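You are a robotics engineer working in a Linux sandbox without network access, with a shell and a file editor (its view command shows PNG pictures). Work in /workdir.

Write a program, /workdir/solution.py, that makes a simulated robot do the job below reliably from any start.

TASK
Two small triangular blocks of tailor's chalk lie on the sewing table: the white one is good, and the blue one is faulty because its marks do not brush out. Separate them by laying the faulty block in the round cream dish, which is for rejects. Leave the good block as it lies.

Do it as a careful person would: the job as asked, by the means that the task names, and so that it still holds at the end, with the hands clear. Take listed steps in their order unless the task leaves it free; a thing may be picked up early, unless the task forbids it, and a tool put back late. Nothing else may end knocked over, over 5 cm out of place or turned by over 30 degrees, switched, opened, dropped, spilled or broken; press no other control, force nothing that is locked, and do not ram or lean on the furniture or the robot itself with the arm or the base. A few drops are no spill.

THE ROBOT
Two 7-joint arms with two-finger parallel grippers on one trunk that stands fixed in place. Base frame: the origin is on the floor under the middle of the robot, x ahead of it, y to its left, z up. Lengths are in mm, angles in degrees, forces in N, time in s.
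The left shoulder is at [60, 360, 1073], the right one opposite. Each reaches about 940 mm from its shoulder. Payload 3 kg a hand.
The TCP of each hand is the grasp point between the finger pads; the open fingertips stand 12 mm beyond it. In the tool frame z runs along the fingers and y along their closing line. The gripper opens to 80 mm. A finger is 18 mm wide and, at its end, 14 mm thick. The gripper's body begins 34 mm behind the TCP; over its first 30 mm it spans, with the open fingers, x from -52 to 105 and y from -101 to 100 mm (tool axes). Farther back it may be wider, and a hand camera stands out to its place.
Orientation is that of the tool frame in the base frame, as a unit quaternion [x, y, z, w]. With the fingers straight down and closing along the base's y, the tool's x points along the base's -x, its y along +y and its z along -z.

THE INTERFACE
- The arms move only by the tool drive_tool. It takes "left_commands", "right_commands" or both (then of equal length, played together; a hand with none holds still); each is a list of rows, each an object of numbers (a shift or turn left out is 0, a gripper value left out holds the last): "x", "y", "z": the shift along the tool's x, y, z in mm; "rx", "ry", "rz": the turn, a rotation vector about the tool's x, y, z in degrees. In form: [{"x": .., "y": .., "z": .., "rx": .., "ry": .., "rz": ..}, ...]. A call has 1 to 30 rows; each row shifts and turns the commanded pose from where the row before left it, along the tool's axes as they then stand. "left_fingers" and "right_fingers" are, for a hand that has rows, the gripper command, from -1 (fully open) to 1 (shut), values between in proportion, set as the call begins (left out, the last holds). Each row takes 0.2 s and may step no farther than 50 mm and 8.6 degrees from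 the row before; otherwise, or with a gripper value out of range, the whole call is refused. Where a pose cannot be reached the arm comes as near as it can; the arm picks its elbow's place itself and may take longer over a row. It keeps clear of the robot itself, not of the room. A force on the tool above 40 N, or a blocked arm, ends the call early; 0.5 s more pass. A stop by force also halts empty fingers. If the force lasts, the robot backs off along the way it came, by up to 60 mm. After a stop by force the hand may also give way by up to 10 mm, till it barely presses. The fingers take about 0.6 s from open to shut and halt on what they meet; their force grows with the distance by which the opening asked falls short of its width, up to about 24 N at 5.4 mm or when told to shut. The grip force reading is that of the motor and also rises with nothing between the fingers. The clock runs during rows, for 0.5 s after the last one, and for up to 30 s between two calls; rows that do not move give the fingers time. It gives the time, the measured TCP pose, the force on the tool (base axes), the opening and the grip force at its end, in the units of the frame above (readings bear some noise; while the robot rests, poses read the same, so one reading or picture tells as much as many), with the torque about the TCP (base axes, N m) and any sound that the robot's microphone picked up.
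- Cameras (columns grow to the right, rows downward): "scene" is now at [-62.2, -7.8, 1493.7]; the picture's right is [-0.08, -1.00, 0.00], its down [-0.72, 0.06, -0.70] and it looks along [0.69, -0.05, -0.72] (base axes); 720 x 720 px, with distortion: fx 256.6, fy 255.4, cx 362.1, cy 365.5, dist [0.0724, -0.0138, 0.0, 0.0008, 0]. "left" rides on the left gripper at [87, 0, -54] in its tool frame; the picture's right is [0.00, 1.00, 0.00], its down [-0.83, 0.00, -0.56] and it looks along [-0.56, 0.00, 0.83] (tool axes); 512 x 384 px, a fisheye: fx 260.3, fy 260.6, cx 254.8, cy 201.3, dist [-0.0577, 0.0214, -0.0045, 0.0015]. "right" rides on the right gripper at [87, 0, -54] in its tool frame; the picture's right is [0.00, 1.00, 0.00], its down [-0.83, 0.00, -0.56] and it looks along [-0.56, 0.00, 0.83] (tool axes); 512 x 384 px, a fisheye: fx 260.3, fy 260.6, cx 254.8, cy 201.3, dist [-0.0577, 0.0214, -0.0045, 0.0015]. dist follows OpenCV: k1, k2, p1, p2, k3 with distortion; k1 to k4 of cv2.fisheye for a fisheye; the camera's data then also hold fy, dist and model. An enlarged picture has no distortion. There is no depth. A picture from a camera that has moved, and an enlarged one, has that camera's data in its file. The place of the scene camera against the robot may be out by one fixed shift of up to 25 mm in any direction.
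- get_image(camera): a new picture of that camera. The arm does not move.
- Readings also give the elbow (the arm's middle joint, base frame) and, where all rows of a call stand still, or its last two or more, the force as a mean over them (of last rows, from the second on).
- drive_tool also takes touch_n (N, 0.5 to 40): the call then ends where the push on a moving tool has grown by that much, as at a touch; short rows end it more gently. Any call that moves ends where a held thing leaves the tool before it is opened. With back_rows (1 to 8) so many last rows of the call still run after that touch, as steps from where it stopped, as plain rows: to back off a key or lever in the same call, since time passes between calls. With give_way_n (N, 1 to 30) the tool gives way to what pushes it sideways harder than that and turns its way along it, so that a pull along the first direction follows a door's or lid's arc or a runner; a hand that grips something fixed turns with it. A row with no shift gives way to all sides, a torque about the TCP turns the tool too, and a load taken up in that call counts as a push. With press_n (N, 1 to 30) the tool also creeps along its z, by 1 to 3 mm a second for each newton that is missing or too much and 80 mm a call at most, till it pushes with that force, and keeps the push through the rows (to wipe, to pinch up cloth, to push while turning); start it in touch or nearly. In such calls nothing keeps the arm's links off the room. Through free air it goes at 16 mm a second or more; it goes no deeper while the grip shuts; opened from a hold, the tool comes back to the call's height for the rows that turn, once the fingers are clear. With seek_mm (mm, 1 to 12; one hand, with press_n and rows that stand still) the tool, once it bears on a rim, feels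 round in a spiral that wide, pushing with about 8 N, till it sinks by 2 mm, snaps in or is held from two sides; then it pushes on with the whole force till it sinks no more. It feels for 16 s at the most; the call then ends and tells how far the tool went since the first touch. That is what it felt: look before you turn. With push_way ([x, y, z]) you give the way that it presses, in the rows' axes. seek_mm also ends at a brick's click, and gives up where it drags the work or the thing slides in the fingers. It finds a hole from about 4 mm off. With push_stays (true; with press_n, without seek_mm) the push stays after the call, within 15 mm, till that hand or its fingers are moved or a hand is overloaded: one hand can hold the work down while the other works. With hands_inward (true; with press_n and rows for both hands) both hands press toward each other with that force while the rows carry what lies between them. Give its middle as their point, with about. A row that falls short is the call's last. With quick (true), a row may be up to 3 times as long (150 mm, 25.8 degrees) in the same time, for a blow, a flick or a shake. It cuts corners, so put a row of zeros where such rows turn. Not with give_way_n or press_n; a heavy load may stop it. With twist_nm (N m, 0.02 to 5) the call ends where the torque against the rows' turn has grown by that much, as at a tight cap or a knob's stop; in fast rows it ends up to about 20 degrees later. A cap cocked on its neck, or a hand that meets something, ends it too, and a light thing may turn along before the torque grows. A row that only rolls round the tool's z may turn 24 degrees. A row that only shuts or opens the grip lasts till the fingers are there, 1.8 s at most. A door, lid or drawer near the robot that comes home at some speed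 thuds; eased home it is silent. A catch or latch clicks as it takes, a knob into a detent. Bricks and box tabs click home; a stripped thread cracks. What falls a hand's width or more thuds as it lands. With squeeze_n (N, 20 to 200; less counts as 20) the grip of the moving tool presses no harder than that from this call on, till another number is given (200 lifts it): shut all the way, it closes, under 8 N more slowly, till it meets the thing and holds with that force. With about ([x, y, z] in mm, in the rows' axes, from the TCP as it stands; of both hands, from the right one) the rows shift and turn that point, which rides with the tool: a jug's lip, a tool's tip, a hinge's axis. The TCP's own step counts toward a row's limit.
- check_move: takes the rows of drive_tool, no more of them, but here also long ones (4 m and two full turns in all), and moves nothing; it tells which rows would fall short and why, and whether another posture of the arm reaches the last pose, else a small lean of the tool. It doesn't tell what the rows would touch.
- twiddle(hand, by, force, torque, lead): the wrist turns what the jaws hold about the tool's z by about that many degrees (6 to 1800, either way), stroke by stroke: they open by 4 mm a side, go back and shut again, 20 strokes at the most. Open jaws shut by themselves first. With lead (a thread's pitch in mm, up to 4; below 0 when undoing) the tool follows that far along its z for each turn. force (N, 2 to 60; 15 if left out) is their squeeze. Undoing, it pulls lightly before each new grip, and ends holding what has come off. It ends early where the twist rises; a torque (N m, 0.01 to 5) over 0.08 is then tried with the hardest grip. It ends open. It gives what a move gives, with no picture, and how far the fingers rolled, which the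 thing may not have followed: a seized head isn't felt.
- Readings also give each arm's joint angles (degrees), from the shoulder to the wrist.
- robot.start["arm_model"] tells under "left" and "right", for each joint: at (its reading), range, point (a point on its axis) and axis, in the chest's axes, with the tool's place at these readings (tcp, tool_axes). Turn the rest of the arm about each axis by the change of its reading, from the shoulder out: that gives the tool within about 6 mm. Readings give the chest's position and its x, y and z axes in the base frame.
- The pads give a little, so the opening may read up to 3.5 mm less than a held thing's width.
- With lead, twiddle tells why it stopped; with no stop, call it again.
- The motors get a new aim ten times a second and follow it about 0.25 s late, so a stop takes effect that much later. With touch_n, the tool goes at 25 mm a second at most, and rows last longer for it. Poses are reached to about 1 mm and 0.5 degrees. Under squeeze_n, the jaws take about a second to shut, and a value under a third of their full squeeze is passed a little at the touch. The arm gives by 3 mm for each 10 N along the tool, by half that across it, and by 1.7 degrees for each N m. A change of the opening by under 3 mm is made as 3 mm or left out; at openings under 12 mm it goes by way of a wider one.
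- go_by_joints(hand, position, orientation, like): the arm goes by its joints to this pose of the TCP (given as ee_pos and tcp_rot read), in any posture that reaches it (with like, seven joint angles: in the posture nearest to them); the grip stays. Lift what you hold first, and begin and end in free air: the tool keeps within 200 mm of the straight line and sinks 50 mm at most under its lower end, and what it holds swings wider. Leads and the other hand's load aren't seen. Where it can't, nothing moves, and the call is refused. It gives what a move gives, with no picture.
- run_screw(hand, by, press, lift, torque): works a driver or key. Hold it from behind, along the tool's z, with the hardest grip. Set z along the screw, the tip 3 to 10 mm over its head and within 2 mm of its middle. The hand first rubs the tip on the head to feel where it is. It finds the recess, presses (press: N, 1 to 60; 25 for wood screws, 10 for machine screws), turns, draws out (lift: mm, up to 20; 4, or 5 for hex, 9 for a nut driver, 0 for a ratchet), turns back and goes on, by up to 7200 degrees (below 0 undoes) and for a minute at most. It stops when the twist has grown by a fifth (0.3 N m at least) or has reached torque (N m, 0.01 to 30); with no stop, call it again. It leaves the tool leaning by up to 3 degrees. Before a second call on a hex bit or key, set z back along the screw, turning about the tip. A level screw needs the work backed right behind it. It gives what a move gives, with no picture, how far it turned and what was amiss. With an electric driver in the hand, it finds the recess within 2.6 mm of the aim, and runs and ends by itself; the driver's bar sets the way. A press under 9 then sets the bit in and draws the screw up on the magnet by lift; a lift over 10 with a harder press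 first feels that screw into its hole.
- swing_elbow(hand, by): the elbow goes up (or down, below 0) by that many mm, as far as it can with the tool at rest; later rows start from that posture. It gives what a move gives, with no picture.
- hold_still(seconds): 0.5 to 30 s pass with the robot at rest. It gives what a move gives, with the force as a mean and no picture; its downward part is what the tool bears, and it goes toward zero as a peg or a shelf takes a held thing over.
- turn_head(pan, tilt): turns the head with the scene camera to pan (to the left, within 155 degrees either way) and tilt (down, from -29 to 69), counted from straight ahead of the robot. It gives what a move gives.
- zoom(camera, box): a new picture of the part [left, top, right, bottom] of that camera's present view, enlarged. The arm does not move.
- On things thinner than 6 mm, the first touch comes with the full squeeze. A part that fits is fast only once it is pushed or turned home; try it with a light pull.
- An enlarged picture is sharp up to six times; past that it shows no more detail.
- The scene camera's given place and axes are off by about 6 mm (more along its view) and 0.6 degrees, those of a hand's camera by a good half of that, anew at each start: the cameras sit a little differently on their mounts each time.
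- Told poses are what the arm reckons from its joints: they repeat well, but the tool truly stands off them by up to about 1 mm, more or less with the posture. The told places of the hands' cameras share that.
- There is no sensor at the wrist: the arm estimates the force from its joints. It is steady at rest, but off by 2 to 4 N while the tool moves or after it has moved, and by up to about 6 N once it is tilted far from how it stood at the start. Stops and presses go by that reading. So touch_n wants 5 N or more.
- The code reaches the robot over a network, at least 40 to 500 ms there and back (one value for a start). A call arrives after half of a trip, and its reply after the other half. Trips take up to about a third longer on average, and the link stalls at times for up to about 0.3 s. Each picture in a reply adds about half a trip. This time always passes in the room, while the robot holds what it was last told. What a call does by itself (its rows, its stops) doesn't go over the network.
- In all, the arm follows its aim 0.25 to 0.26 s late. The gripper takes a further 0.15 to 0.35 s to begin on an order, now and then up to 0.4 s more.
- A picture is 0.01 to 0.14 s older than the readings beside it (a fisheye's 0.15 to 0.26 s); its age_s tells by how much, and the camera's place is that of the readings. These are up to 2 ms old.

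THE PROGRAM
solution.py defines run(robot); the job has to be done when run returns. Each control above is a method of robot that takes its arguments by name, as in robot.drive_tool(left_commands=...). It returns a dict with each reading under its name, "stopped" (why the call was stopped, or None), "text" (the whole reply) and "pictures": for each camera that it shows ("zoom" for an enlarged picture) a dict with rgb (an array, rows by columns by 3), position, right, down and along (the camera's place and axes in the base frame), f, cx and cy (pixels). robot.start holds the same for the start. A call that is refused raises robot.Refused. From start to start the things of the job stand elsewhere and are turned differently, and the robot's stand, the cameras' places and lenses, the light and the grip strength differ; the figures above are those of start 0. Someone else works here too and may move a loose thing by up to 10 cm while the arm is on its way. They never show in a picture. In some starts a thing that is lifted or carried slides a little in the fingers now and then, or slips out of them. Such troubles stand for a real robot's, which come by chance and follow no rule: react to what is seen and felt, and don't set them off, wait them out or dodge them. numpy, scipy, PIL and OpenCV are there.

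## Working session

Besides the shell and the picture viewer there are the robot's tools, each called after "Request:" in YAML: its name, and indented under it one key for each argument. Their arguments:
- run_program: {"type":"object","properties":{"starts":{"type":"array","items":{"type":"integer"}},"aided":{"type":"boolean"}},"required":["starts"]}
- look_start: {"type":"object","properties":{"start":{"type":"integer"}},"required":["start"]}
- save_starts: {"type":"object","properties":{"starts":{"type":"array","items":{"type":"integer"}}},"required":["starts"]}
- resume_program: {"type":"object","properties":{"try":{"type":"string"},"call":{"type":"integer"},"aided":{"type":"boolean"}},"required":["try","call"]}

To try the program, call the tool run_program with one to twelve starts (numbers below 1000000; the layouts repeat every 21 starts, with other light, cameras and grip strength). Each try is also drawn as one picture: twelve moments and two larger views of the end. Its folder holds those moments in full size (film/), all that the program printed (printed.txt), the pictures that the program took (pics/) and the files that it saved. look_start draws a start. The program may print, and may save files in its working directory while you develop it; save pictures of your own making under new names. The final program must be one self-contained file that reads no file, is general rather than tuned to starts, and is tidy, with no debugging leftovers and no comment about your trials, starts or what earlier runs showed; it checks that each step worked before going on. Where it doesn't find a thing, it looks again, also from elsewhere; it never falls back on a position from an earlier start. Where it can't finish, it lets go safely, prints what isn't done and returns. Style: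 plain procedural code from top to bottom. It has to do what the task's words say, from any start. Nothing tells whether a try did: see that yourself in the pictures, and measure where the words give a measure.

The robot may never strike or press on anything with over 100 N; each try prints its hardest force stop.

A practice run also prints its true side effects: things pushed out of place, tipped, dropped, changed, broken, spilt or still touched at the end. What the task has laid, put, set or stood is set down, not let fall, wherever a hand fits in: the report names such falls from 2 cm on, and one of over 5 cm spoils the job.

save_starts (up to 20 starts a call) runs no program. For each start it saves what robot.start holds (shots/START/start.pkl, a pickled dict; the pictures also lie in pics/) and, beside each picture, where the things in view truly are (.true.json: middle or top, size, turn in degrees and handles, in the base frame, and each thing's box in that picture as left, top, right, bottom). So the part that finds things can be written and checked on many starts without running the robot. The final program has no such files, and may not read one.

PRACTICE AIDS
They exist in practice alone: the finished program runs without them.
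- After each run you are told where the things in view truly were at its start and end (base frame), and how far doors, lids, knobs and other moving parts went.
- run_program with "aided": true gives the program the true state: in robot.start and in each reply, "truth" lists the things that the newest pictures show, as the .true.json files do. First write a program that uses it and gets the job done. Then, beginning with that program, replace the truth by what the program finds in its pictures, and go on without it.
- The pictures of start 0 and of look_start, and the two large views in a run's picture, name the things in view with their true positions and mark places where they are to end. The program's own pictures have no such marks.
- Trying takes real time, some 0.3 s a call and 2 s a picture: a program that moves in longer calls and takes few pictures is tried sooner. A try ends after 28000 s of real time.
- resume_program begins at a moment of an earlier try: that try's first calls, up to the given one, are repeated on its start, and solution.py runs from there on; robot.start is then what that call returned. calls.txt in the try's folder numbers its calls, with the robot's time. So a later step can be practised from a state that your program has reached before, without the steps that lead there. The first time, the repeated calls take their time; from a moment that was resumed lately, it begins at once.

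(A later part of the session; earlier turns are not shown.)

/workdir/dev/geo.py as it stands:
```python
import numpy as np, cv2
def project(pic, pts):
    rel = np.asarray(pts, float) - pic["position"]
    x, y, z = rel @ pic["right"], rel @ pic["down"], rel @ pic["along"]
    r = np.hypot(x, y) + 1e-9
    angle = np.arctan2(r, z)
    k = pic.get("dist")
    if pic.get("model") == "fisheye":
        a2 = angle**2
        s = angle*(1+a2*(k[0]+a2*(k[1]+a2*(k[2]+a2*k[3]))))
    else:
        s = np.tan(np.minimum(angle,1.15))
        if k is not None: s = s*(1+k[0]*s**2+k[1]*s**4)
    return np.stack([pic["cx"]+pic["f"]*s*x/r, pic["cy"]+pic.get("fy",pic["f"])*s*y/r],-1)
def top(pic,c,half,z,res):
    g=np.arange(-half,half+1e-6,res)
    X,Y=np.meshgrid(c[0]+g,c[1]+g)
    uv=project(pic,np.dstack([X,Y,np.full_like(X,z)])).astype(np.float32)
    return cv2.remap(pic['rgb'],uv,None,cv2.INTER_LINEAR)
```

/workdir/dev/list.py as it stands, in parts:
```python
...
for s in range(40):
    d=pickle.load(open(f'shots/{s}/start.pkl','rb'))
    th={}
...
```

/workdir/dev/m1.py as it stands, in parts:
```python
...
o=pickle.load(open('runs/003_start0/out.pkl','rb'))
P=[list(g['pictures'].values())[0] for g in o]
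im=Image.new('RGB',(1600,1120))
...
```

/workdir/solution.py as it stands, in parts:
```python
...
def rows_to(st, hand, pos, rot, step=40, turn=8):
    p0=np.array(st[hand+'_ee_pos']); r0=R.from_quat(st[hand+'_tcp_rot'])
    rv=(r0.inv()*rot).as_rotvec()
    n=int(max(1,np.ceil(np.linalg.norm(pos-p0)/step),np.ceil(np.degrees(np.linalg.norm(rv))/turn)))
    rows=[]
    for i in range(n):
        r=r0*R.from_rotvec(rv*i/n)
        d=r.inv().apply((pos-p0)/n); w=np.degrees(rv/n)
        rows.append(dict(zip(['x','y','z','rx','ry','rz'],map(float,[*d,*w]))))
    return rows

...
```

View /workdir/dev/a.png

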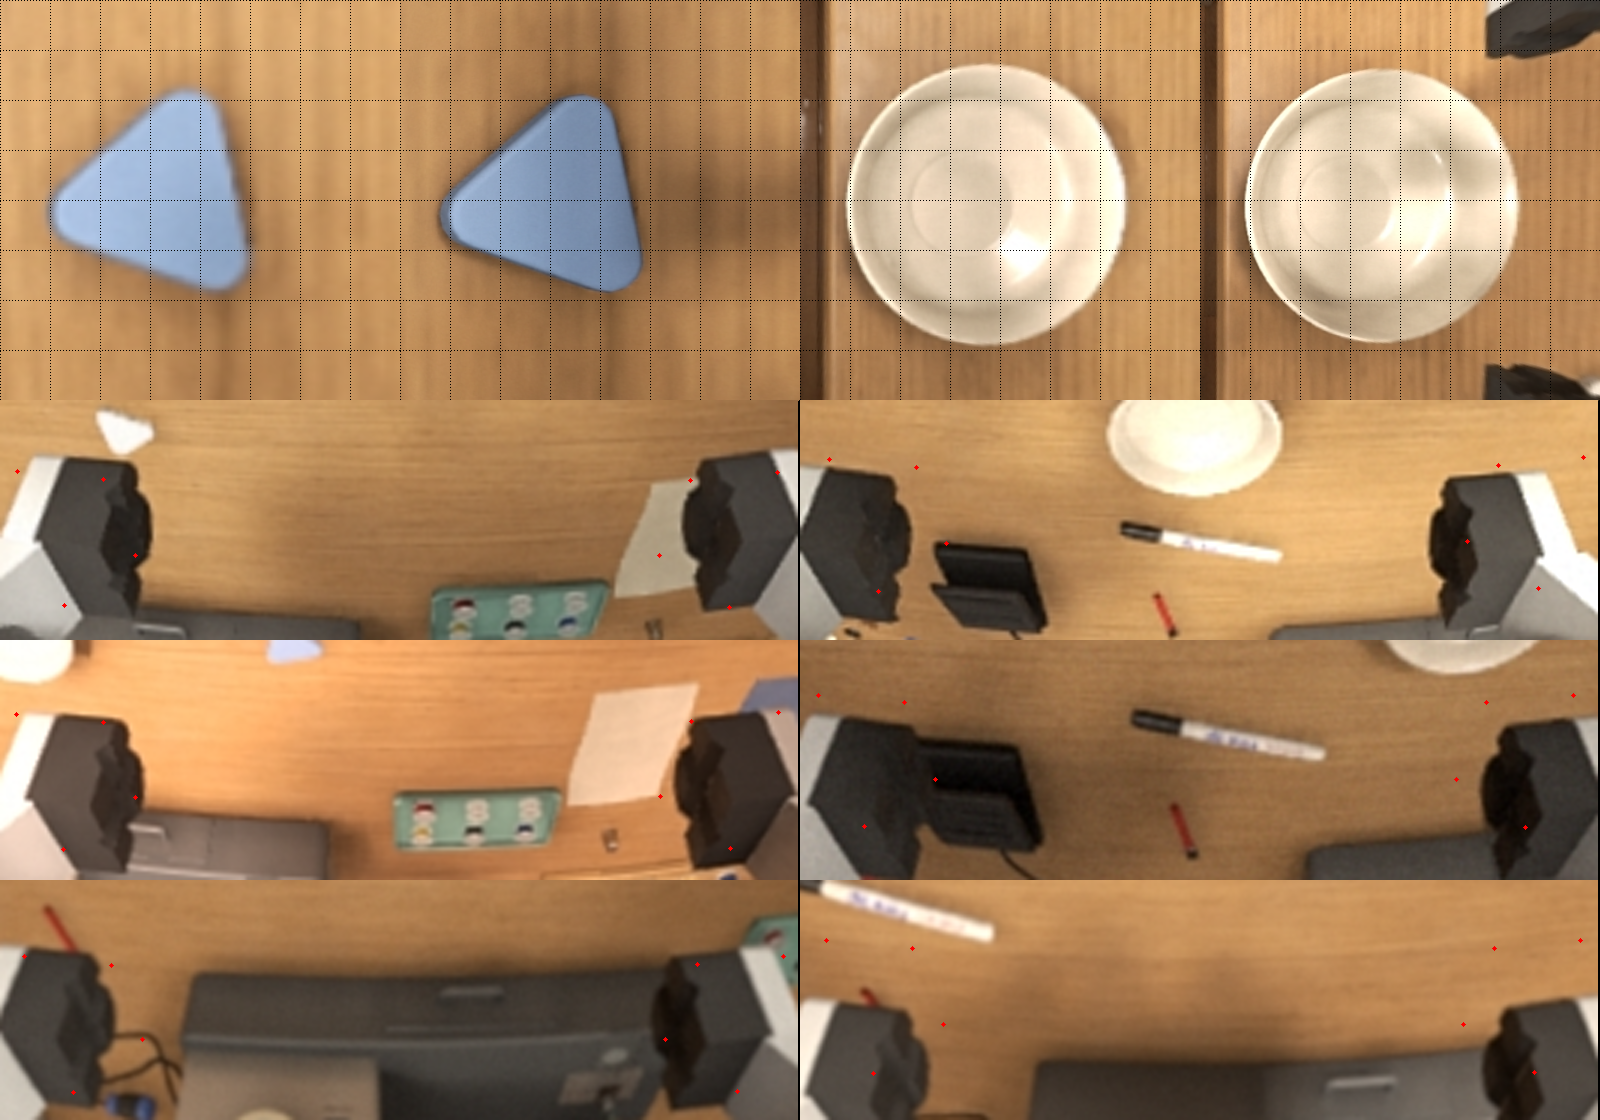

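```bash
cd /workdir; cat > dev/m2.py <<'E'
import pickle,sys,time; sys.path.insert(0,'dev')
from geo import *
from PIL import Image
from scipy.ndimage import map_coordinates
from scipy.spatial.transform import Rotation as R
def edges(yo,zt,zb):
    P=[];N=[]
    for s in(-1,1):
        for t in np.linspace(.15,.85,5):
            P+=[(9,s*(40+(yo-40)*t),zt),(9,s*yo,zb+(zt-zb)*t),(9,s*(40+(yo-40)*t),zb)]
            N+=[(0,0,1),(0,s,0),(0,0,-1)]
    return np.array(P),np.array(N)
def fit(p,tcp,rot,P,N):
    g=np.log(cv2.GaussianBlur(p['rgb'].mean(2),(0,0),.8)+10)
    best=np.zeros(3)
    for step,n in((1,10),(.2,5)):
        E=best+step*np.mgrid[-n:n+1,-n:n+1,-n:n+1].reshape(3,-1).T
        v=[map_coordinates(g,project(p,tcp+rot.apply(P+.9*k*N)-rot.apply(E)[:,None]).T[::-1],order=1) for k in(1,-1)]
        sc=np.tanh(v[0]-v[1]).mean(0); best=E[sc.argmax()]
    return best,sc.max()
D=[]
for s in range(40):
    d=pickle.load(open(f'shots/{s}/start.pkl','rb'))
    for h in('left','right'): D.append((d['pictures'][h],np.array(d[h+'_ee_pos']),R.from_quat(d[h+'_tcp_rot'])))
P,N=edges(*map(float,sys.argv[1:4]))
Y,Z=np.meshgrid(np.arange(-70,70,.1),np.arange(20,-30,-.1)); G=np.dstack([Y*0+9,Y,Z])
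acc=[];Es=[]
for p,t,r in D:
    e,sc=fit(p,t,r,P,N);Es.append([*e,sc,*r.inv().apply(p['position']-t)])
    acc.append(cv2.remap(p['rgb'],project(p,t+(G-e)@r.as_matrix().T).astype(np.float32),None,cv2.INTER_LINEAR))
Es=np.array(Es);np.set_printoptions(precision=2,suppress=True)
for k in(0,1):print(Es[k::2].mean(0),Es[k::2].std(0),Es[k::2].min(0),Es[k::2].max(0),sep='\n')
m=np.mean(acc,0).astype(np.uint8);m[::100,::3]=255;m[::3,::100]=255
sm=[cv2.resize(np.hstack([a[:400,100:400],a[:400,1000:1300]]),(140,93),interpolation=cv2.INTER_AREA) for a in acc]
Image.fromarray(np.vstack([m]+[np.hstack(sm[i*10:i*10+10]) for i in range(8)])).save('dev/a.png')
E
time python3 dev/m2.py 50 12 -8; grep left_ee_pos runs/003_start0/printed.txt | grep -v pan; cat runs/003_start0/pics/0*_left.json | grep -o '"position[^]]*'
```

```text
[  0.57   0.37   0.15   0.47  86.74  -0.2  -52.39]
[2.63 2.23 3.01 0.04 0.82 0.64 0.19]
[ -4.8   -3.6   -6.8    0.35  85.4   -1.57 -52.7 ]
[  5.     5.4    6.     0.57  88.     1.17 -52.03]
[  0.9    0.06   2.32   0.49  86.49  -0.12 -54.51]
[2.92 2.33 4.22 0.07 0.53 0.62 0.22]
[ -5.6   -5.4   -9.2    0.31  85.69  -1.1  -54.97]
[  8.6    6.2    9.     0.57  87.9    0.9  -54.1 ]
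left_ee_pos: [737.3, 92.0, 902.9]
left_ee_pos: [739.4, 91.6, 823.6]
left_ee_pos: [737.8, 91.9, 782.0]
left_ee_pos: [737.5, 92.8, 853.4]
left_ee_pos: [701.5, -118.0, 897.4]
left_ee_pos: [702.3, -116.6, 836.8]
left_ee_pos: [702.1, -117.1, 916.3]
left_ee_pos: [702.1, -116.9, 916.8]
left_ee_pos: [702.1, -116.9, 916.8]
left_ee_pos: [702.1, -116.9, 916.8]
left_ee_pos: [702.1, -116.9, 916.8]
"position": [482.3, 179.3, 1095.3
"position": [649.9, 92.3, 955.2
"position": [651.4, 91.7, 875.4
"position": [649.9, 92.3, 835.2
"position": [649.8, 92.4, 906.1
"position": [614.2, -117.6, 950.1
"position": [614.9, -116.8, 889.5
"position": [614.7, -117.1, 969.5
"position": [614.7, -117.1, 969.3
"position": [614.7, -117.1, 969.3
"position": [614.7, -117.1, 969.3
"position": [614.7, -117.1, 969.3
real	0m8.331s
user	0m6.408s
sys	0m2.187s
```

View /workdir/dev/a.png

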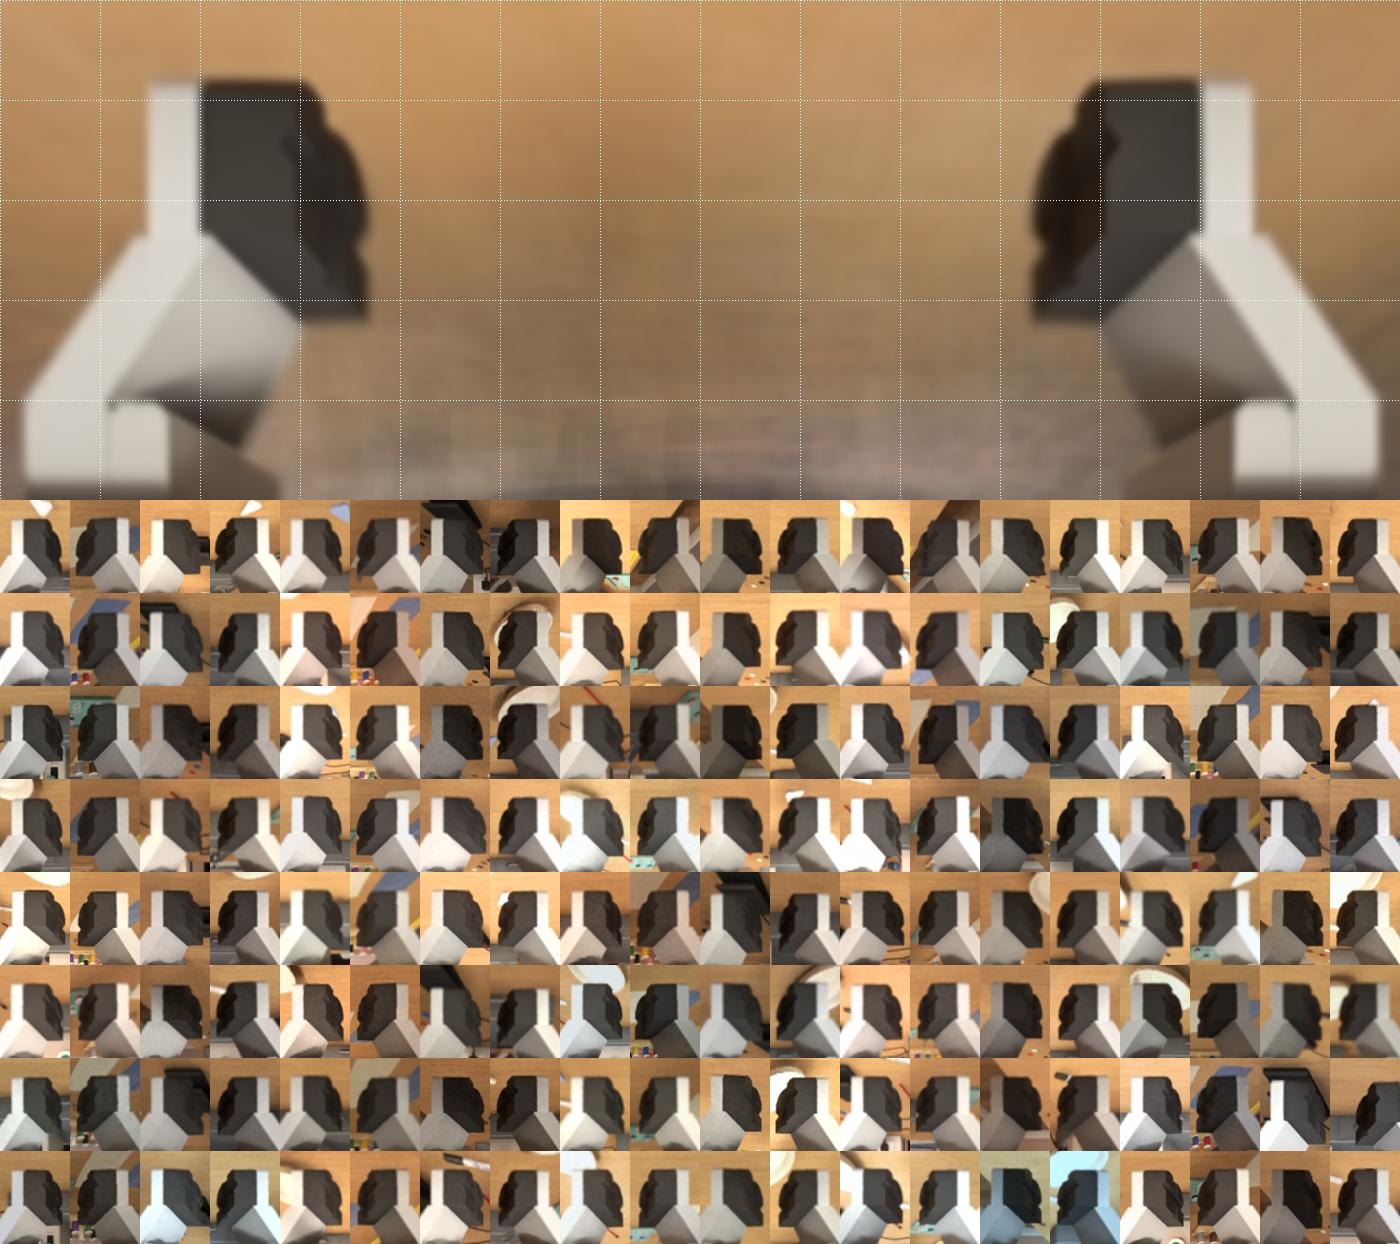

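Request:
save_starts:
  starts: [40,41,42,43,44,45,46,47,48,49,50,51,52,53,54,55,56,57,58,59]

```text
shots/40: start.pkl, pics/000_scene.true.json, pics/000_right.true.json, pics/000_left.true.json
shots/41: start.pkl, pics/000_scene.true.json, pics/000_right.true.json, pics/000_left.true.json
shots/42: start.pkl, pics/000_scene.true.json, pics/000_right.true.json, pics/000_left.true.json
shots/43: start.pkl, pics/000_scene.true.json, pics/000_right.true.json, pics/000_left.true.json
shots/44: start.pkl, pics/000_scene.true.json, pics/000_right.true.json, pics/000_left.true.json
shots/45: start.pkl, pics/000_scene.true.json, pics/000_right.true.json, pics/000_left.true.json
shots/46: start.pkl, pics/000_scene.true.json, pics/000_right.true.json, pics/000_left.true.json
shots/47: start.pkl, pics/000_scene.true.json, pics/000_right.true.json, pics/000_left.true.json
shots/48: start.pkl, pics/000_scene.true.json, pics/000_right.true.json, pics/000_left.true.json
shots/49: start.pkl, pics/000_scene.true.json, pics/000_right.true.json, pics/000_left.true.json
shots/50: start.pkl, pics/000_scene.true.json, pics/000_right.true.json, pics/000_left.true.json
shots/51: start.pkl, pics/000_scene.true.json, pics/000_right.true.json, pics/000_left.true.json
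shots/52: start.pkl, pics/000_scene.true.json, pics/000_right.true.json, pics/000_left.true.json
shots/53: start.pkl, pics/000_scene.true.json, pics/000_right.true.json, pics/000_left.true.json
shots/54: start.pkl, pics/000_scene.true.json, pics/000_right.true.json, pics/000_left.true.json
shots/55: start.pkl, pics/000_scene.true.json, pics/000_right.true.json, pics/000_left.true.json
shots/56: start.pkl, pics/000_scene.true.json, pics/000_right.true.json, pics/000_left.true.json
shots/57: start.pkl, pics/000_scene.true.json, pics/000_right.true.json, pics/000_left.true.json
shots/58: start.pkl, pics/000_scene.true.json, pics/000_right.true.json, pics/000_left.true.json
shots/59: start.pkl, pics/000_scene.true.json, pics/000_right.true.json, pics/000_left.true.json
```

Request:
save_starts:
  starts: [60,61,62,63,64,65,66,67,68,69,70,71,72,73,74,75,76,77,78,79]

```text
shots/60: start.pkl, pics/000_scene.true.json, pics/000_right.true.json, pics/000_left.true.json
shots/61: start.pkl, pics/000_scene.true.json, pics/000_right.true.json, pics/000_left.true.json
shots/62: start.pkl, pics/000_scene.true.json, pics/000_right.true.json, pics/000_left.true.json
shots/63: start.pkl, pics/000_scene.true.json, pics/000_right.true.json, pics/000_left.true.json
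shots/64: start.pkl, pics/000_scene.true.json, pics/000_right.true.json, pics/000_left.true.json
shots/65: start.pkl, pics/000_scene.true.json, pics/000_right.true.json, pics/000_left.true.json
shots/66: start.pkl, pics/000_scene.true.json, pics/000_right.true.json, pics/000_left.true.json
shots/67: start.pkl, pics/000_scene.true.json, pics/000_right.true.json, pics/000_left.true.json
shots/68: start.pkl, pics/000_scene.true.json, pics/000_right.true.json, pics/000_left.true.json
shots/69: start.pkl, pics/000_scene.true.json, pics/000_right.true.json, pics/000_left.true.json
shots/70: start.pkl, pics/000_scene.true.json, pics/000_right.true.json, pics/000_left.true.json
shots/71: start.pkl, pics/000_scene.true.json, pics/000_right.true.json, pics/000_left.true.json
shots/72: start.pkl, pics/000_scene.true.json, pics/000_right.true.json, pics/000_left.true.json
shots/73: start.pkl, pics/000_scene.true.json, pics/000_right.true.json, pics/000_left.true.json
shots/74: start.pkl, pics/000_scene.true.json, pics/000_right.true.json, pics/000_left.true.json
shots/75: start.pkl, pics/000_scene.true.json, pics/000_right.true.json, pics/000_left.true.json
shots/76: start.pkl, pics/000_scene.true.json, pics/000_right.true.json, pics/000_left.true.json
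shots/77: start.pkl, pics/000_scene.true.json, pics/000_right.true.json, pics/000_left.true.json
shots/78: start.pkl, pics/000_scene.true.json, pics/000_right.true.json, pics/000_left.true.json
shots/79: start.pkl, pics/000_scene.true.json, pics/000_right.true.json, pics/000_left.true.json
```

```bash
cd /workdir; cat > dev/m3.py <<'E'
import pickle,sys,json; sys.path.insert(0,'dev')
from geo import *
from PIL import Image
tiles=[];rows=[]
for s in range(80):
    d=pickle.load(open(f'shots/{s}/start.pkl','rb'))
    th=json.load(open(f'shots/{s}/pics/000_scene.true.json'))['things'][:3]
    t=[]
    for c in('scene','left','right'):
        p=d['pictures'][c]
        t.append(np.hstack([top(p,th[0]['centre'],49,753,2.5),top(p,th[2]['centre'],49,753,2.5),top(p,th[1]['centre'],98,784,5)]))
    tiles.append(np.pad(np.vstack(t),((2,2),(2,2),(0,0))))
    if s<21: print(s,[x['foot_top_z'][0] for x in th],end=';')
im=np.vstack([np.hstack(tiles[i*10:i*10+10]) for i in range(8)])
d=pickle.load(open(f'shots/38/start.pkl','rb'))['pictures']
b=np.hstack([cv2.resize(d['scene']['rgb'],(384,384)),d['left']['rgb'],d['right']['rgb']])
Image.fromarray(np.vstack([cv2.resize(im,(1408,1126)),b])).save('dev/a.png')
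E
python3 dev/m3.py
```

```text
0 [750.0, 750.0, 750.0];1 [750.0, 750.0, 750.0];2 [750.0, 750.0, 750.0];3 [750.0, 750.0, 750.0];4 [750.0, 750.0, 750.0];5 [750.0, 750.0, 750.0];6 [750.0, 750.0, 750.0];7 [750.0, 750.0, 750.0];8 [750.0, 750.0, 750.0];9 [750.0, 750.0, 750.0];10 [750.0, 750.0, 750.0];11 [750.0, 750.0, 750.0];12 [750.0, 750.0, 750.0];13 [750.0, 750.0, 750.0];14 [750.0, 750.0, 750.0];15 [750.0, 750.0, 750.0];16 [750.0, 750.0, 750.0];17 [750.0, 750.0, 750.0];18 [750.0, 750.0, 750.0];19 [750.0, 750.0, 750.0];20 [750.0, 750.0, 750.0];
```

View /workdir/dev/a.png

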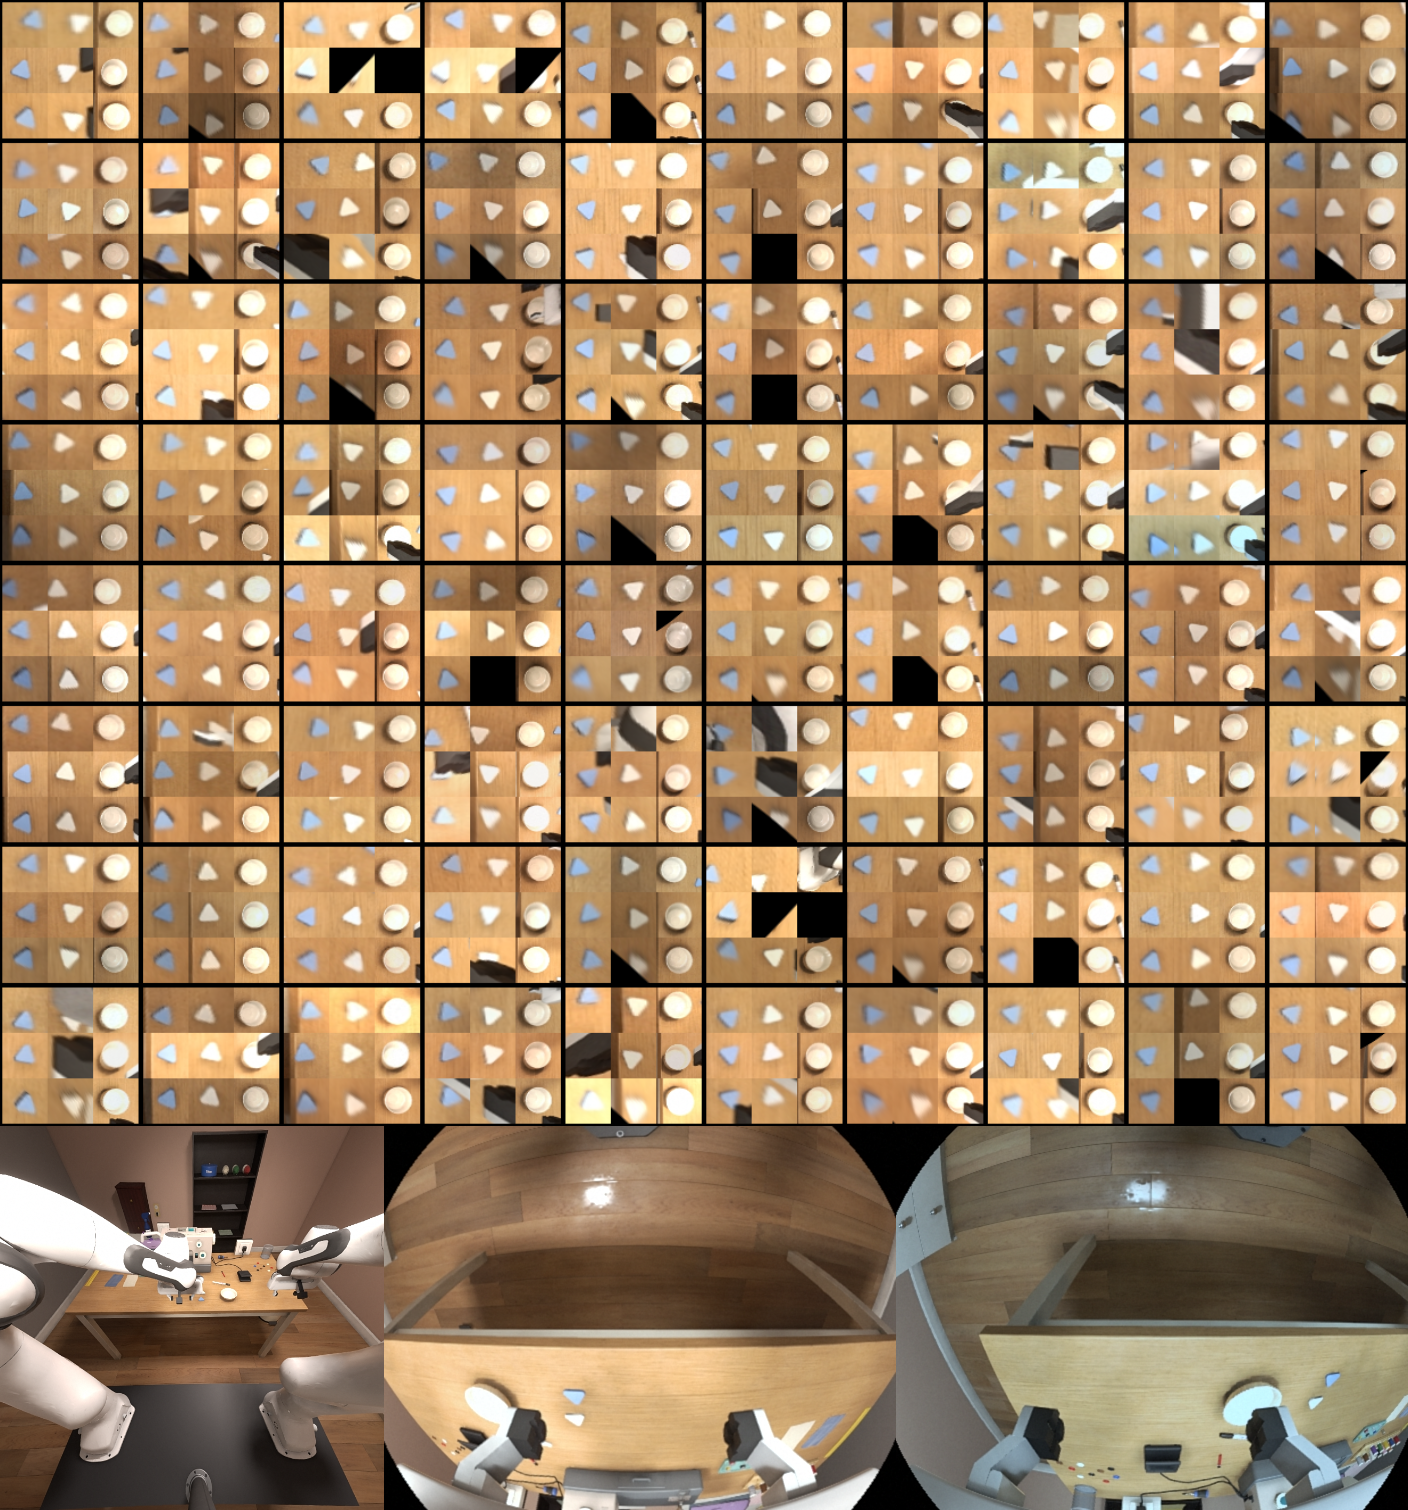

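```bash
cd /workdir; cat > dev/see.py <<'E'
import cv2
import numpy as np
from scipy import ndimage

CHALK_WIDTH = 39.0
CHALK_HEIGHT = 7.0
CHALK_CORNER = 6.5
DISH_RADIUS = 56.5
DISH_HEIGHT = 34.0
CELL = 1.5
MAP = np.moveaxis(np.mgrid[480:1060:CELL, -700:700:CELL], 0, -1)

def project(picture, points):
    x, y, z = ((points - picture["position"]) @ picture[axis] for axis in ("right", "down", "along"))
    aside = np.hypot(x, y) + 1e-9
    angle = np.arctan2(aside, z)
    scale = angle * np.polyval([*picture["dist"][::-1], 1], angle ** 2) / aside
    return picture["cx"] + picture["f"] * scale * x, picture["cy"] + picture["fy"] * scale * y

def top_view(picture, height):
    u, v = project(picture, np.insert(MAP, 2, height, axis=2))
    levels = np.log(cv2.GaussianBlur(picture["rgb"].astype(np.float32), (0, 0), 0.6) + 10)
    return cv2.remap(levels, np.float32(u), np.float32(v), cv2.INTER_LINEAR, borderMode=cv2.BORDER_REPLICATE)

def fit_triangle(points):
    centre = points.mean(axis=0)
    spokes = (points - centre) @ [1, 1j]
    corner = np.angle(np.sum(spokes ** 3)) / 3
    return centre, np.degrees(corner), abs(np.sum(spokes ** 3)) / np.sum(abs(spokes) ** 3), abs(np.sum(spokes ** 2)) / np.sum(abs(spokes) ** 2), np.mean(abs(spokes)**2)/(len(points)*CELL**2)

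def find_chalks(picture, height):
    view = top_view(picture, height)
    tint = view[..., 2] - view[..., 0]
    lv=np.log(picture['rgb']+10.)
    ref=np.median((lv[...,2]-lv[...,0])[picture['rgb'][...,0]>np.median(picture['rgb'][...,0])])
    out = []
    for level in np.arange(-0.8, 0.8, 0.07):
        mask = cv2.morphologyEx(np.uint8(tint > level), cv2.MORPH_OPEN, np.ones((3, 3)))
        _, labels, stats, _ = cv2.connectedComponentsWithStats(mask)
        area = stats[:, 4] * CELL ** 2
        for i in np.flatnonzero((area > 600) & (area < 1800) & (stats[:,2:4].max(1)*CELL<65)):
            blob = labels == i
            c, a, tri, el, sp = fit_triangle(MAP[blob])
            around = cv2.dilate(np.uint8(blob), np.ones((19, 19))) > cv2.dilate(np.uint8(blob), np.ones((5, 5)))
            con = np.median(view[blob], 0) - np.median(view[around], 0)
            out.append([*c, a, area[i], tri, el, sp, level, *con, np.median(tint[blob])-ref])
    return np.array(out).reshape(-1,12)

def rim_scores(picture, height):
    blue = cv2.GaussianBlur(top_view(picture, height)[..., 2], (0, 0), 0.7)
    slope = np.array(np.gradient(blue))
    slope /= np.hypot(*slope) + 0.03
    reach = int(DISH_RADIUS / CELL) + 3
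    spokes = CELL * np.mgrid[-reach:reach + 1, -reach:reach + 1]
    ring = np.exp(-((np.hypot(*spokes) - DISH_RADIUS) / CELL) ** 2)
    inward = -spokes * ring / (ring.sum() * DISH_RADIUS)
    return sum(cv2.filter2D(s, -1, k) for s, k in zip(slope, inward))
E
cat > dev/m4.py <<'E'
import pickle,sys,json,time; sys.path.insert(0,'dev')
from see import *
import matplotlib; matplotlib.use('Agg'); import matplotlib.pyplot as plt
A=[];Dd=[]
t0=time.time()
for s in range(80):
    d=pickle.load(open(f'shots/{s}/start.pkl','rb'))
    th=json.load(open(f'shots/{s}/pics/000_scene.true.json'))['things'][:3]
    for k,c in enumerate(('left','right')):
        p=d['pictures'][c]
        for r in find_chalks(p,753.5):
            e=[np.hypot(*(r[:2]-th[i]['centre'][:2])) for i in(0,2)]
            A.append([*r,0 if e[0]<25 else 1 if e[1]<25 else 2,s,k])
        sc=rim_scores(p,783); far=np.linalg.norm(MAP-th[1]['centre'][:2],axis=2)>25
        Dd.append([sc[~far].max(),sc[far].max()])
print((time.time()-t0)/160)
A=np.array(A);Dd=np.array(Dd);np.save('dev/A.npy',A)
f,ax=plt.subplots(2,3,figsize=(15,9));ax=ax.ravel();col=np.array(['b','orange','k'])[A[:,12].astype(int)]
ax[0].scatter(A[:,4],A[:,5],c=col,s=3);ax[0].set_title('tri, elong')
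ax[1].scatter(A[:,4],A[:,6],c=col,s=3);ax[1].set_ylim(.15,.3);ax[1].set_title('tri, spread')
g=(A[:,4]>.33)&(A[:,5]<.25)&(A[:,6]<.195)
ax[2].scatter((A[:,10]-A[:,8])[g],A[g,8],c=col[g],s=5);ax[2].set_title('tint contrast, red contrast')
ax[3].scatter(A[g,11],A[g,8],c=col[g],s=5);ax[3].set_title('tint vs ref, red contrast')
ax[4].scatter(A[g,3],A[g,4],c=col[g],s=5);ax[4].set_title('area, tri')
ax[5].scatter(*Dd.T,s=5);ax[5].set_title('rim true, false')
plt.tight_layout();plt.savefig('dev/a.png',dpi=80)
E
python3 dev/m4.py
```

```text
Traceback (most recent call last):
  File "/workdir/dev/m4.py", line 3, in <module>
    import matplotlib; matplotlib.use('Agg'); import matplotlib.pyplot as plt
    ^^^^^^^^^^^^^^^^^
ModuleNotFoundError: No module named 'matplotlib'
```

View /workdir/dev/a.png

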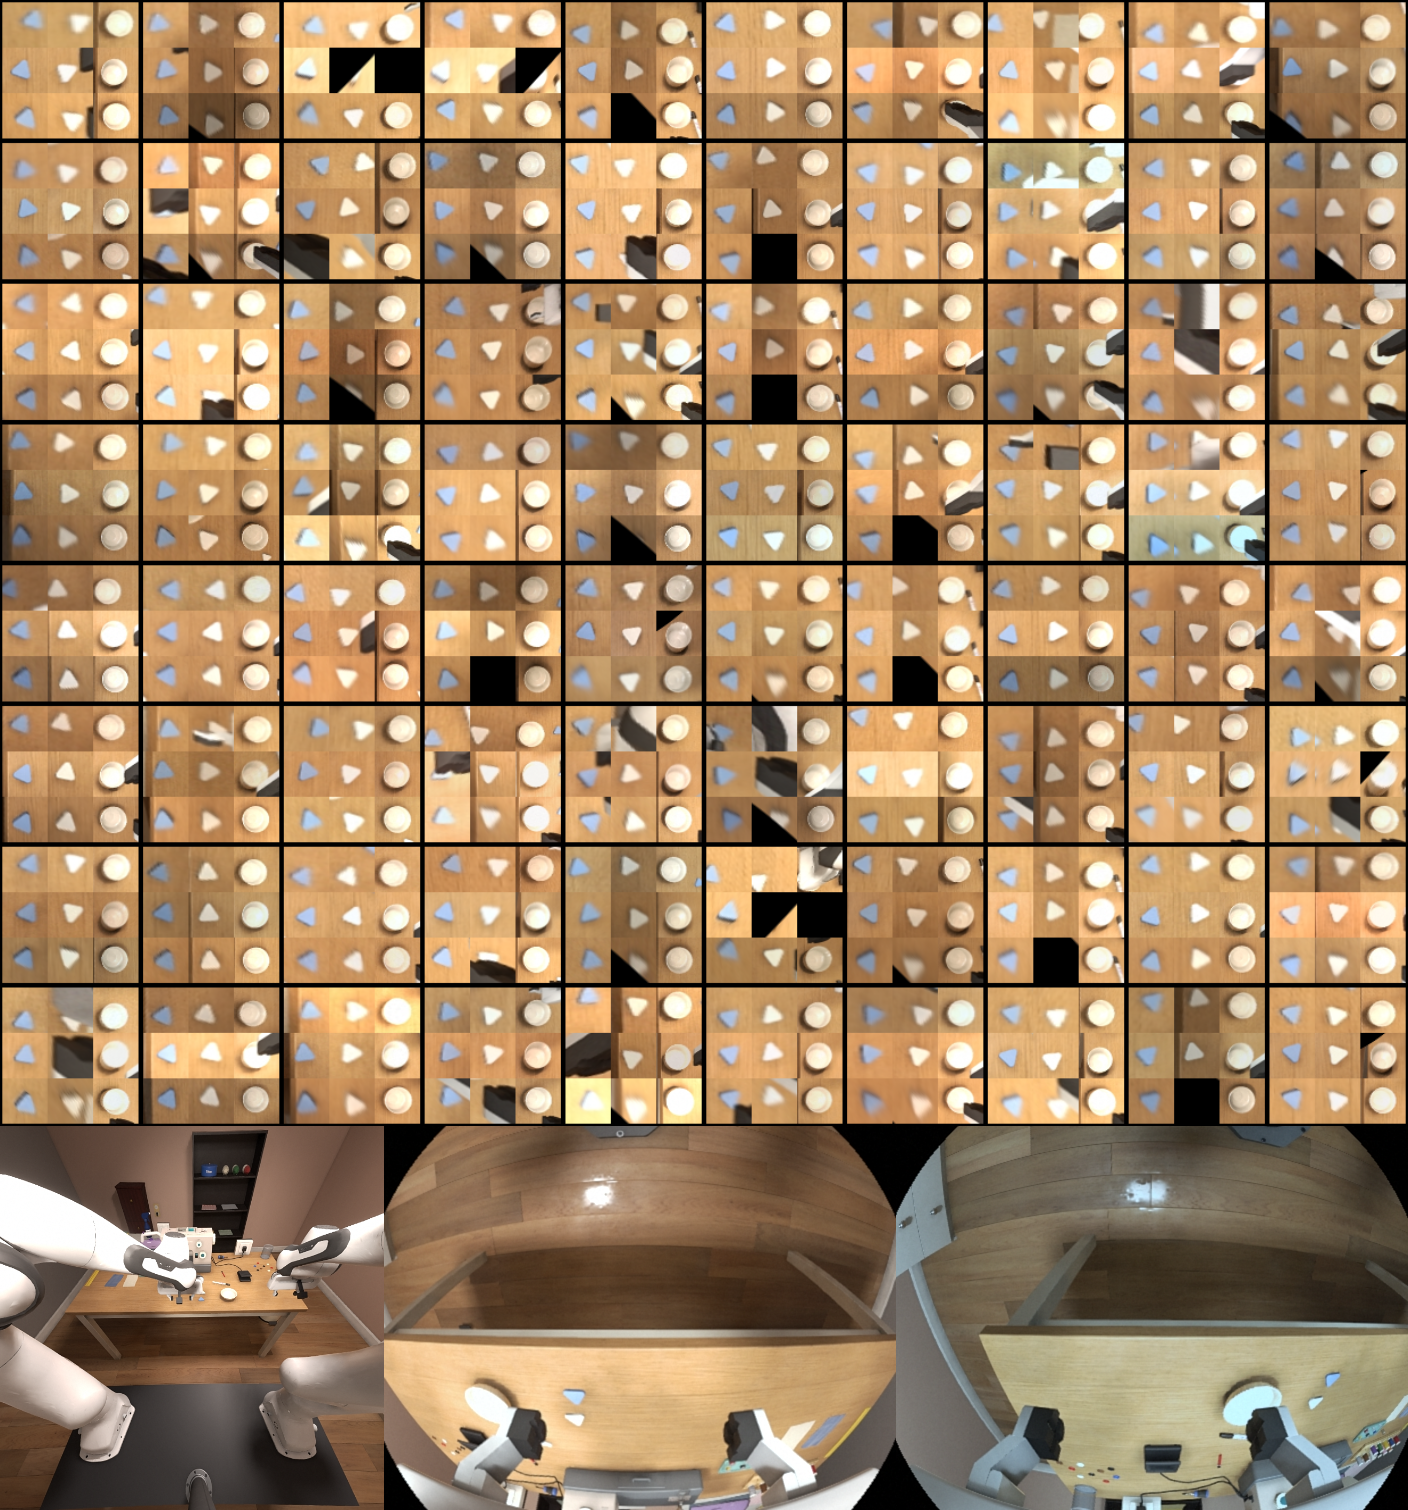

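```bash
cd /workdir; cat > solution.py <<'E'
import pickle
import numpy as np
from scipy.spatial.transform import Rotation

CHALK_WIDTH, CHALK_HEIGHT, CHALK_RADIUS = 39.0, 7.0, 23.5
DISH_RADIUS, DISH_HEIGHT, DISH_FLOOR = 57.0, 34.0, 6.0
SIDE = {"left": 1, "right": -1}
FINGERS_DOWN = Rotation.from_quat([0, 1, 0, 0])
HOVER, CARRY = 90.0, 46.0
JAWS = 60.0
FINGER_POINTS = np.array([(x, s * (JAWS / 2 + y), z) for x in (-9, 9) for s in (-1, 1)
                          for y, z in ((0, 12), (15, 12), (16, -4), (27, -20))])
BODY_POINTS = np.array([(x, y, -34) for x in np.linspace(-52, 105, 13) for y in np.linspace(-101, 101, 15)
                        if x < 55 or abs(y) < 30])

def tool_pose(tip, yaw, lean):
    turn = Rotation.from_euler("yz", [-lean, yaw], degrees=True) * FINGERS_DOWN
    sine = np.sin(np.radians(lean))
    return tip - turn.apply([10 * sine, 0, 12]) + [0, 0, (9 - 10 * abs(sine)) * abs(sine)], turn

def shoulder(hand):
    return np.array([60.0, 360.0 * SIDE[hand], 1073.0])

def bearing(hand, point):
    x, y = np.asarray(point[:2]) - shoulder(hand)[:2]
    return np.degrees(np.arctan2(y, x))

def hand_pose(job, hand):
    tcp = np.array(job["now"][hand + "_ee_pos"])
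    axes = Rotation.from_quat(job["now"][hand + "_tcp_rot"]).as_matrix()
    middle = bearing(hand, tcp) - 45 * SIDE[hand]
    yaw = middle + (np.degrees(np.arctan2(-axes[0, 1], axes[1, 1])) - middle + 180) % 360 - 180
    lean = -np.degrees(np.arcsin(axes[2, 0]))
    return tcp - tool_pose(np.zeros(3), yaw, lean)[0], yaw, lean

def rows_to(job, hand, tip, yaw, lean, step):
    tip0, yaw0, lean0 = hand_pose(job, hand)
    count = 1 + int(max(np.linalg.norm(tip - tip0) / step, np.hypot(yaw - yaw0, lean - lean0) / 7))
    tcp, turn = np.array(job["now"][hand + "_ee_pos"]), Rotation.from_quat(job["now"][hand + "_tcp_rot"])
    rows = []
    for part in np.arange(1, count + 1) / count:
        next_tcp, next_turn = tool_pose(tip0 + part * (tip - tip0), yaw0 + part * (yaw - yaw0), lean0 + part * (lean - lean0))
        change = [*turn.inv().apply(next_tcp - tcp), *(turn.inv() * next_turn).as_rotvec(degrees=True)]
        rows.append(dict(zip(("x", "y", "z", "rx", "ry", "rz"), map(float, change))))
        tcp, turn = next_tcp, next_turn
    return rows + [{}]

def move(job, hand, place, height, yaw, lean, step=35, **options):
    rows = rows_to(job, hand, np.append(place[:2], job["table"] + height), yaw, lean, step)
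    for first in range(0, len(rows), 30):
        job["now"] = job["robot"].drive_tool(**{hand + "_commands": rows[first:first + 30]}, **options)
        if job["now"]["stopped"]:
            break
    n = job["now"]
    print(n['t'], hand, np.round([*place[:2], job["table"] + height, yaw, lean], 1), '->', np.round(np.hstack(hand_pose(job, hand)), 1), n[hand + '_wrist_force'], n[hand + '_opening'], n['stopped'])
    return job["now"]["stopped"]

def fingers(job, hand, opening):
    job["now"] = job["robot"].drive_tool(**{hand + "_commands": [{}], hand + "_fingers": 1 - opening / 40})
    print('fingers', job["now"][hand + "_opening"], job["now"][hand + "_gripper_force"], job["now"][hand + "_wrist_force"])
    return job["now"][hand + "_opening"]

def look(job, hand, tag):
    g = job["robot"].get_image(camera=hand)
    for t in g["truth"]:
        if t["name"] == "button dish":
            job["dish"] = np.array(t["centre"][:2])
        if t["name"] == "tailor chalk":
            a = np.radians(t["yaw"] + 90)
            c = np.array(t["centre"][:2]) - 4 * np.array([np.cos(a), np.sin(a)])
            if np.linalg.norm(c - job["white"]) > 8:
                job["blue"], job["corner"] = c, t["yaw"] + 90
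    job["log"].append(dict(tag=tag, hand=hand, pic=g["pictures"][hand], now={k: v for k, v in job["now"].items() if k not in ('pictures', 'truth')},
                           truth=g["truth"], **{k: job[k] for k in ("blue", "white", "dish", "corner")}))

def gap(points, job, thing, radius, height):
    return np.maximum(np.linalg.norm(points[:, :2] - job[thing], axis=1) - radius, points[:, 2] - job["table"] - height).min()

def pose_cost(job, hand, place, height, yaw, lean):
    tcp, turn = tool_pose(np.append(place, job["table"] + height), yaw, lean)
    x, y, z = turn.inv().apply(tcp - shoulder(hand))
    spare = 719 - np.hypot(np.hypot(x, y) - 88, z - 207)
    roll = (yaw - bearing(hand, place)) * SIDE[hand]
    if spare < 4 or not -200 < roll < 105:
        return np.inf
    body, fing = tcp + turn.apply(BODY_POINTS), tcp + turn.apply(FINGER_POINTS)
    room = min(body[:, 2].min() - job["table"] - 5, gap(body, job, "dish", DISH_RADIUS, DISH_HEIGHT))
    if height == 0:
        room = min(room, gap(fing, job, "dish", DISH_RADIUS, DISH_HEIGHT), gap(fing, job, "white", CHALK_RADIUS, CHALK_HEIGHT + 30))
    if room < 1:
        return np.inf
    return abs(lean) + abs(roll) / 8 + max(0, 18 - spare) + 2 * max(0, 12 - room)

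def best_pose(job, hand, place, height, yaws):
    return min((pose_cost(job, hand, place, height, yaw, lean), yaw, lean) for yaw in yaws for lean in range(-30, 31, 3))

def grasp_pose(job, hand):
    return best_pose(job, hand, job["blue"], 0, (job["corner"] + 90) % 60 + np.arange(-300, 300, 60))

def free_pose(job, hand, place, height):
    return best_pose(job, hand, place, height, bearing(hand, place) + np.arange(-180, 181, 45))

def run(robot):
    job = {"robot": robot, "now": robot.start, "table": 750.0, "log": []}
    th = robot.start["truth"]
    ch = [t for t in th if t["name"] == "tailor chalk"]
    job.update(blue=np.array(ch[0]["centre"][:2]), corner=ch[0]["yaw"] + 90, white=np.array(ch[1]["centre"][:2]),
               dish=np.array([t for t in th if t["name"] == "button dish"][0]["centre"][:2]))
    try:
        for hand in SIDE:
            move(job, hand, [700, 230 * SIDE[hand]], 240, 0, 0)
        for hand in SIDE:
            look(job, hand, "survey")
        for attempt in range(5):
            job["table"] = 750.0
            if np.linalg.norm(job["blue"] - job["dish"]) < 35:
                break
            costs = {h: grasp_pose(job, h)[0] + min(free_pose(job, h, job["dish"], DISH_FLOOR)[0], 30) for h in SIDE}
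            hand = min(costs, key=costs.get)
            other = "left" if hand == "right" else "right"
            print(costs)
            move(job, other, [500, 450 * SIDE[other]], 270, 0, 0)
            for _ in range(3):
                _, yaw, lean = grasp_pose(job, hand)
                aim = job["blue"]
                move(job, hand, aim, HOVER, yaw, lean, **{hand + "_fingers": 1 - JAWS / 40})
                look(job, hand, "hover")
                if np.linalg.norm(aim - job["blue"]) < 10:
                    break
            axis = np.array([-np.sin(np.radians(yaw)), np.cos(np.radians(yaw))])
            aim = job["blue"] + 4 * axis * np.cos(np.radians(3 * (yaw + 90 - job["corner"])))
            move(job, hand, aim, 15, yaw, lean, step=15)
            look(job, hand, "low")
            move(job, hand, aim, -10, yaw, lean, step=1.2, touch_n=6)
            job["table"] = hand_pose(job, hand)[0][2]
            move(job, hand, aim, 1.5, yaw, lean)
            look(job, hand, "astride")
            fingers(job, hand, 0)
            move(job, hand, aim, CARRY, yaw, lean, step=10)
            look(job, hand, "lifted")
            cost = free_pose(job, hand, job["dish"], DISH_FLOOR)[0]
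            target, floor = job["dish"], DISH_FLOOR
            if cost > 30:
                spots = [np.array([x, y]) for x in (680., 720.) for y in (-60, 0, 60)]
                target, floor = max(spots, key=lambda s: min(np.linalg.norm(s - job["white"]), np.linalg.norm(s - job["dish"]) - 40)), 0
            for _ in range(3):
                if job["now"][hand + "_opening"] < 25:
                    break
                _, yaw, lean = free_pose(job, hand, target, floor)
                move(job, hand, target, CARRY, yaw, lean, step=20)
                look(job, hand, "carry")
                if not floor or np.linalg.norm(target - job["dish"]) < 3:
                    break
                target = job["dish"]
            if job["now"][hand + "_opening"] > 25:
                move(job, hand, target, floor + 10, yaw, lean, step=5, touch_n=8)
                move(job, hand, target, floor - 10, yaw, lean, step=1.2, touch_n=6)
                move(job, hand, target, hand_pose(job, hand)[0][2] - job["table"] + 1, yaw, lean)
                fingers(job, hand, 48)
            tip, yaw, lean = hand_pose(job, hand)
            move(job, hand, tip, HOVER + 30, yaw, lean, step=15)
            fingers(job, hand, 80)
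            look(job, hand, "after")
    finally:
        pickle.dump(job["log"], open("log.pkl", "wb"))
E
cp solution.py dev/aided.py
```

```text
(no output)
```

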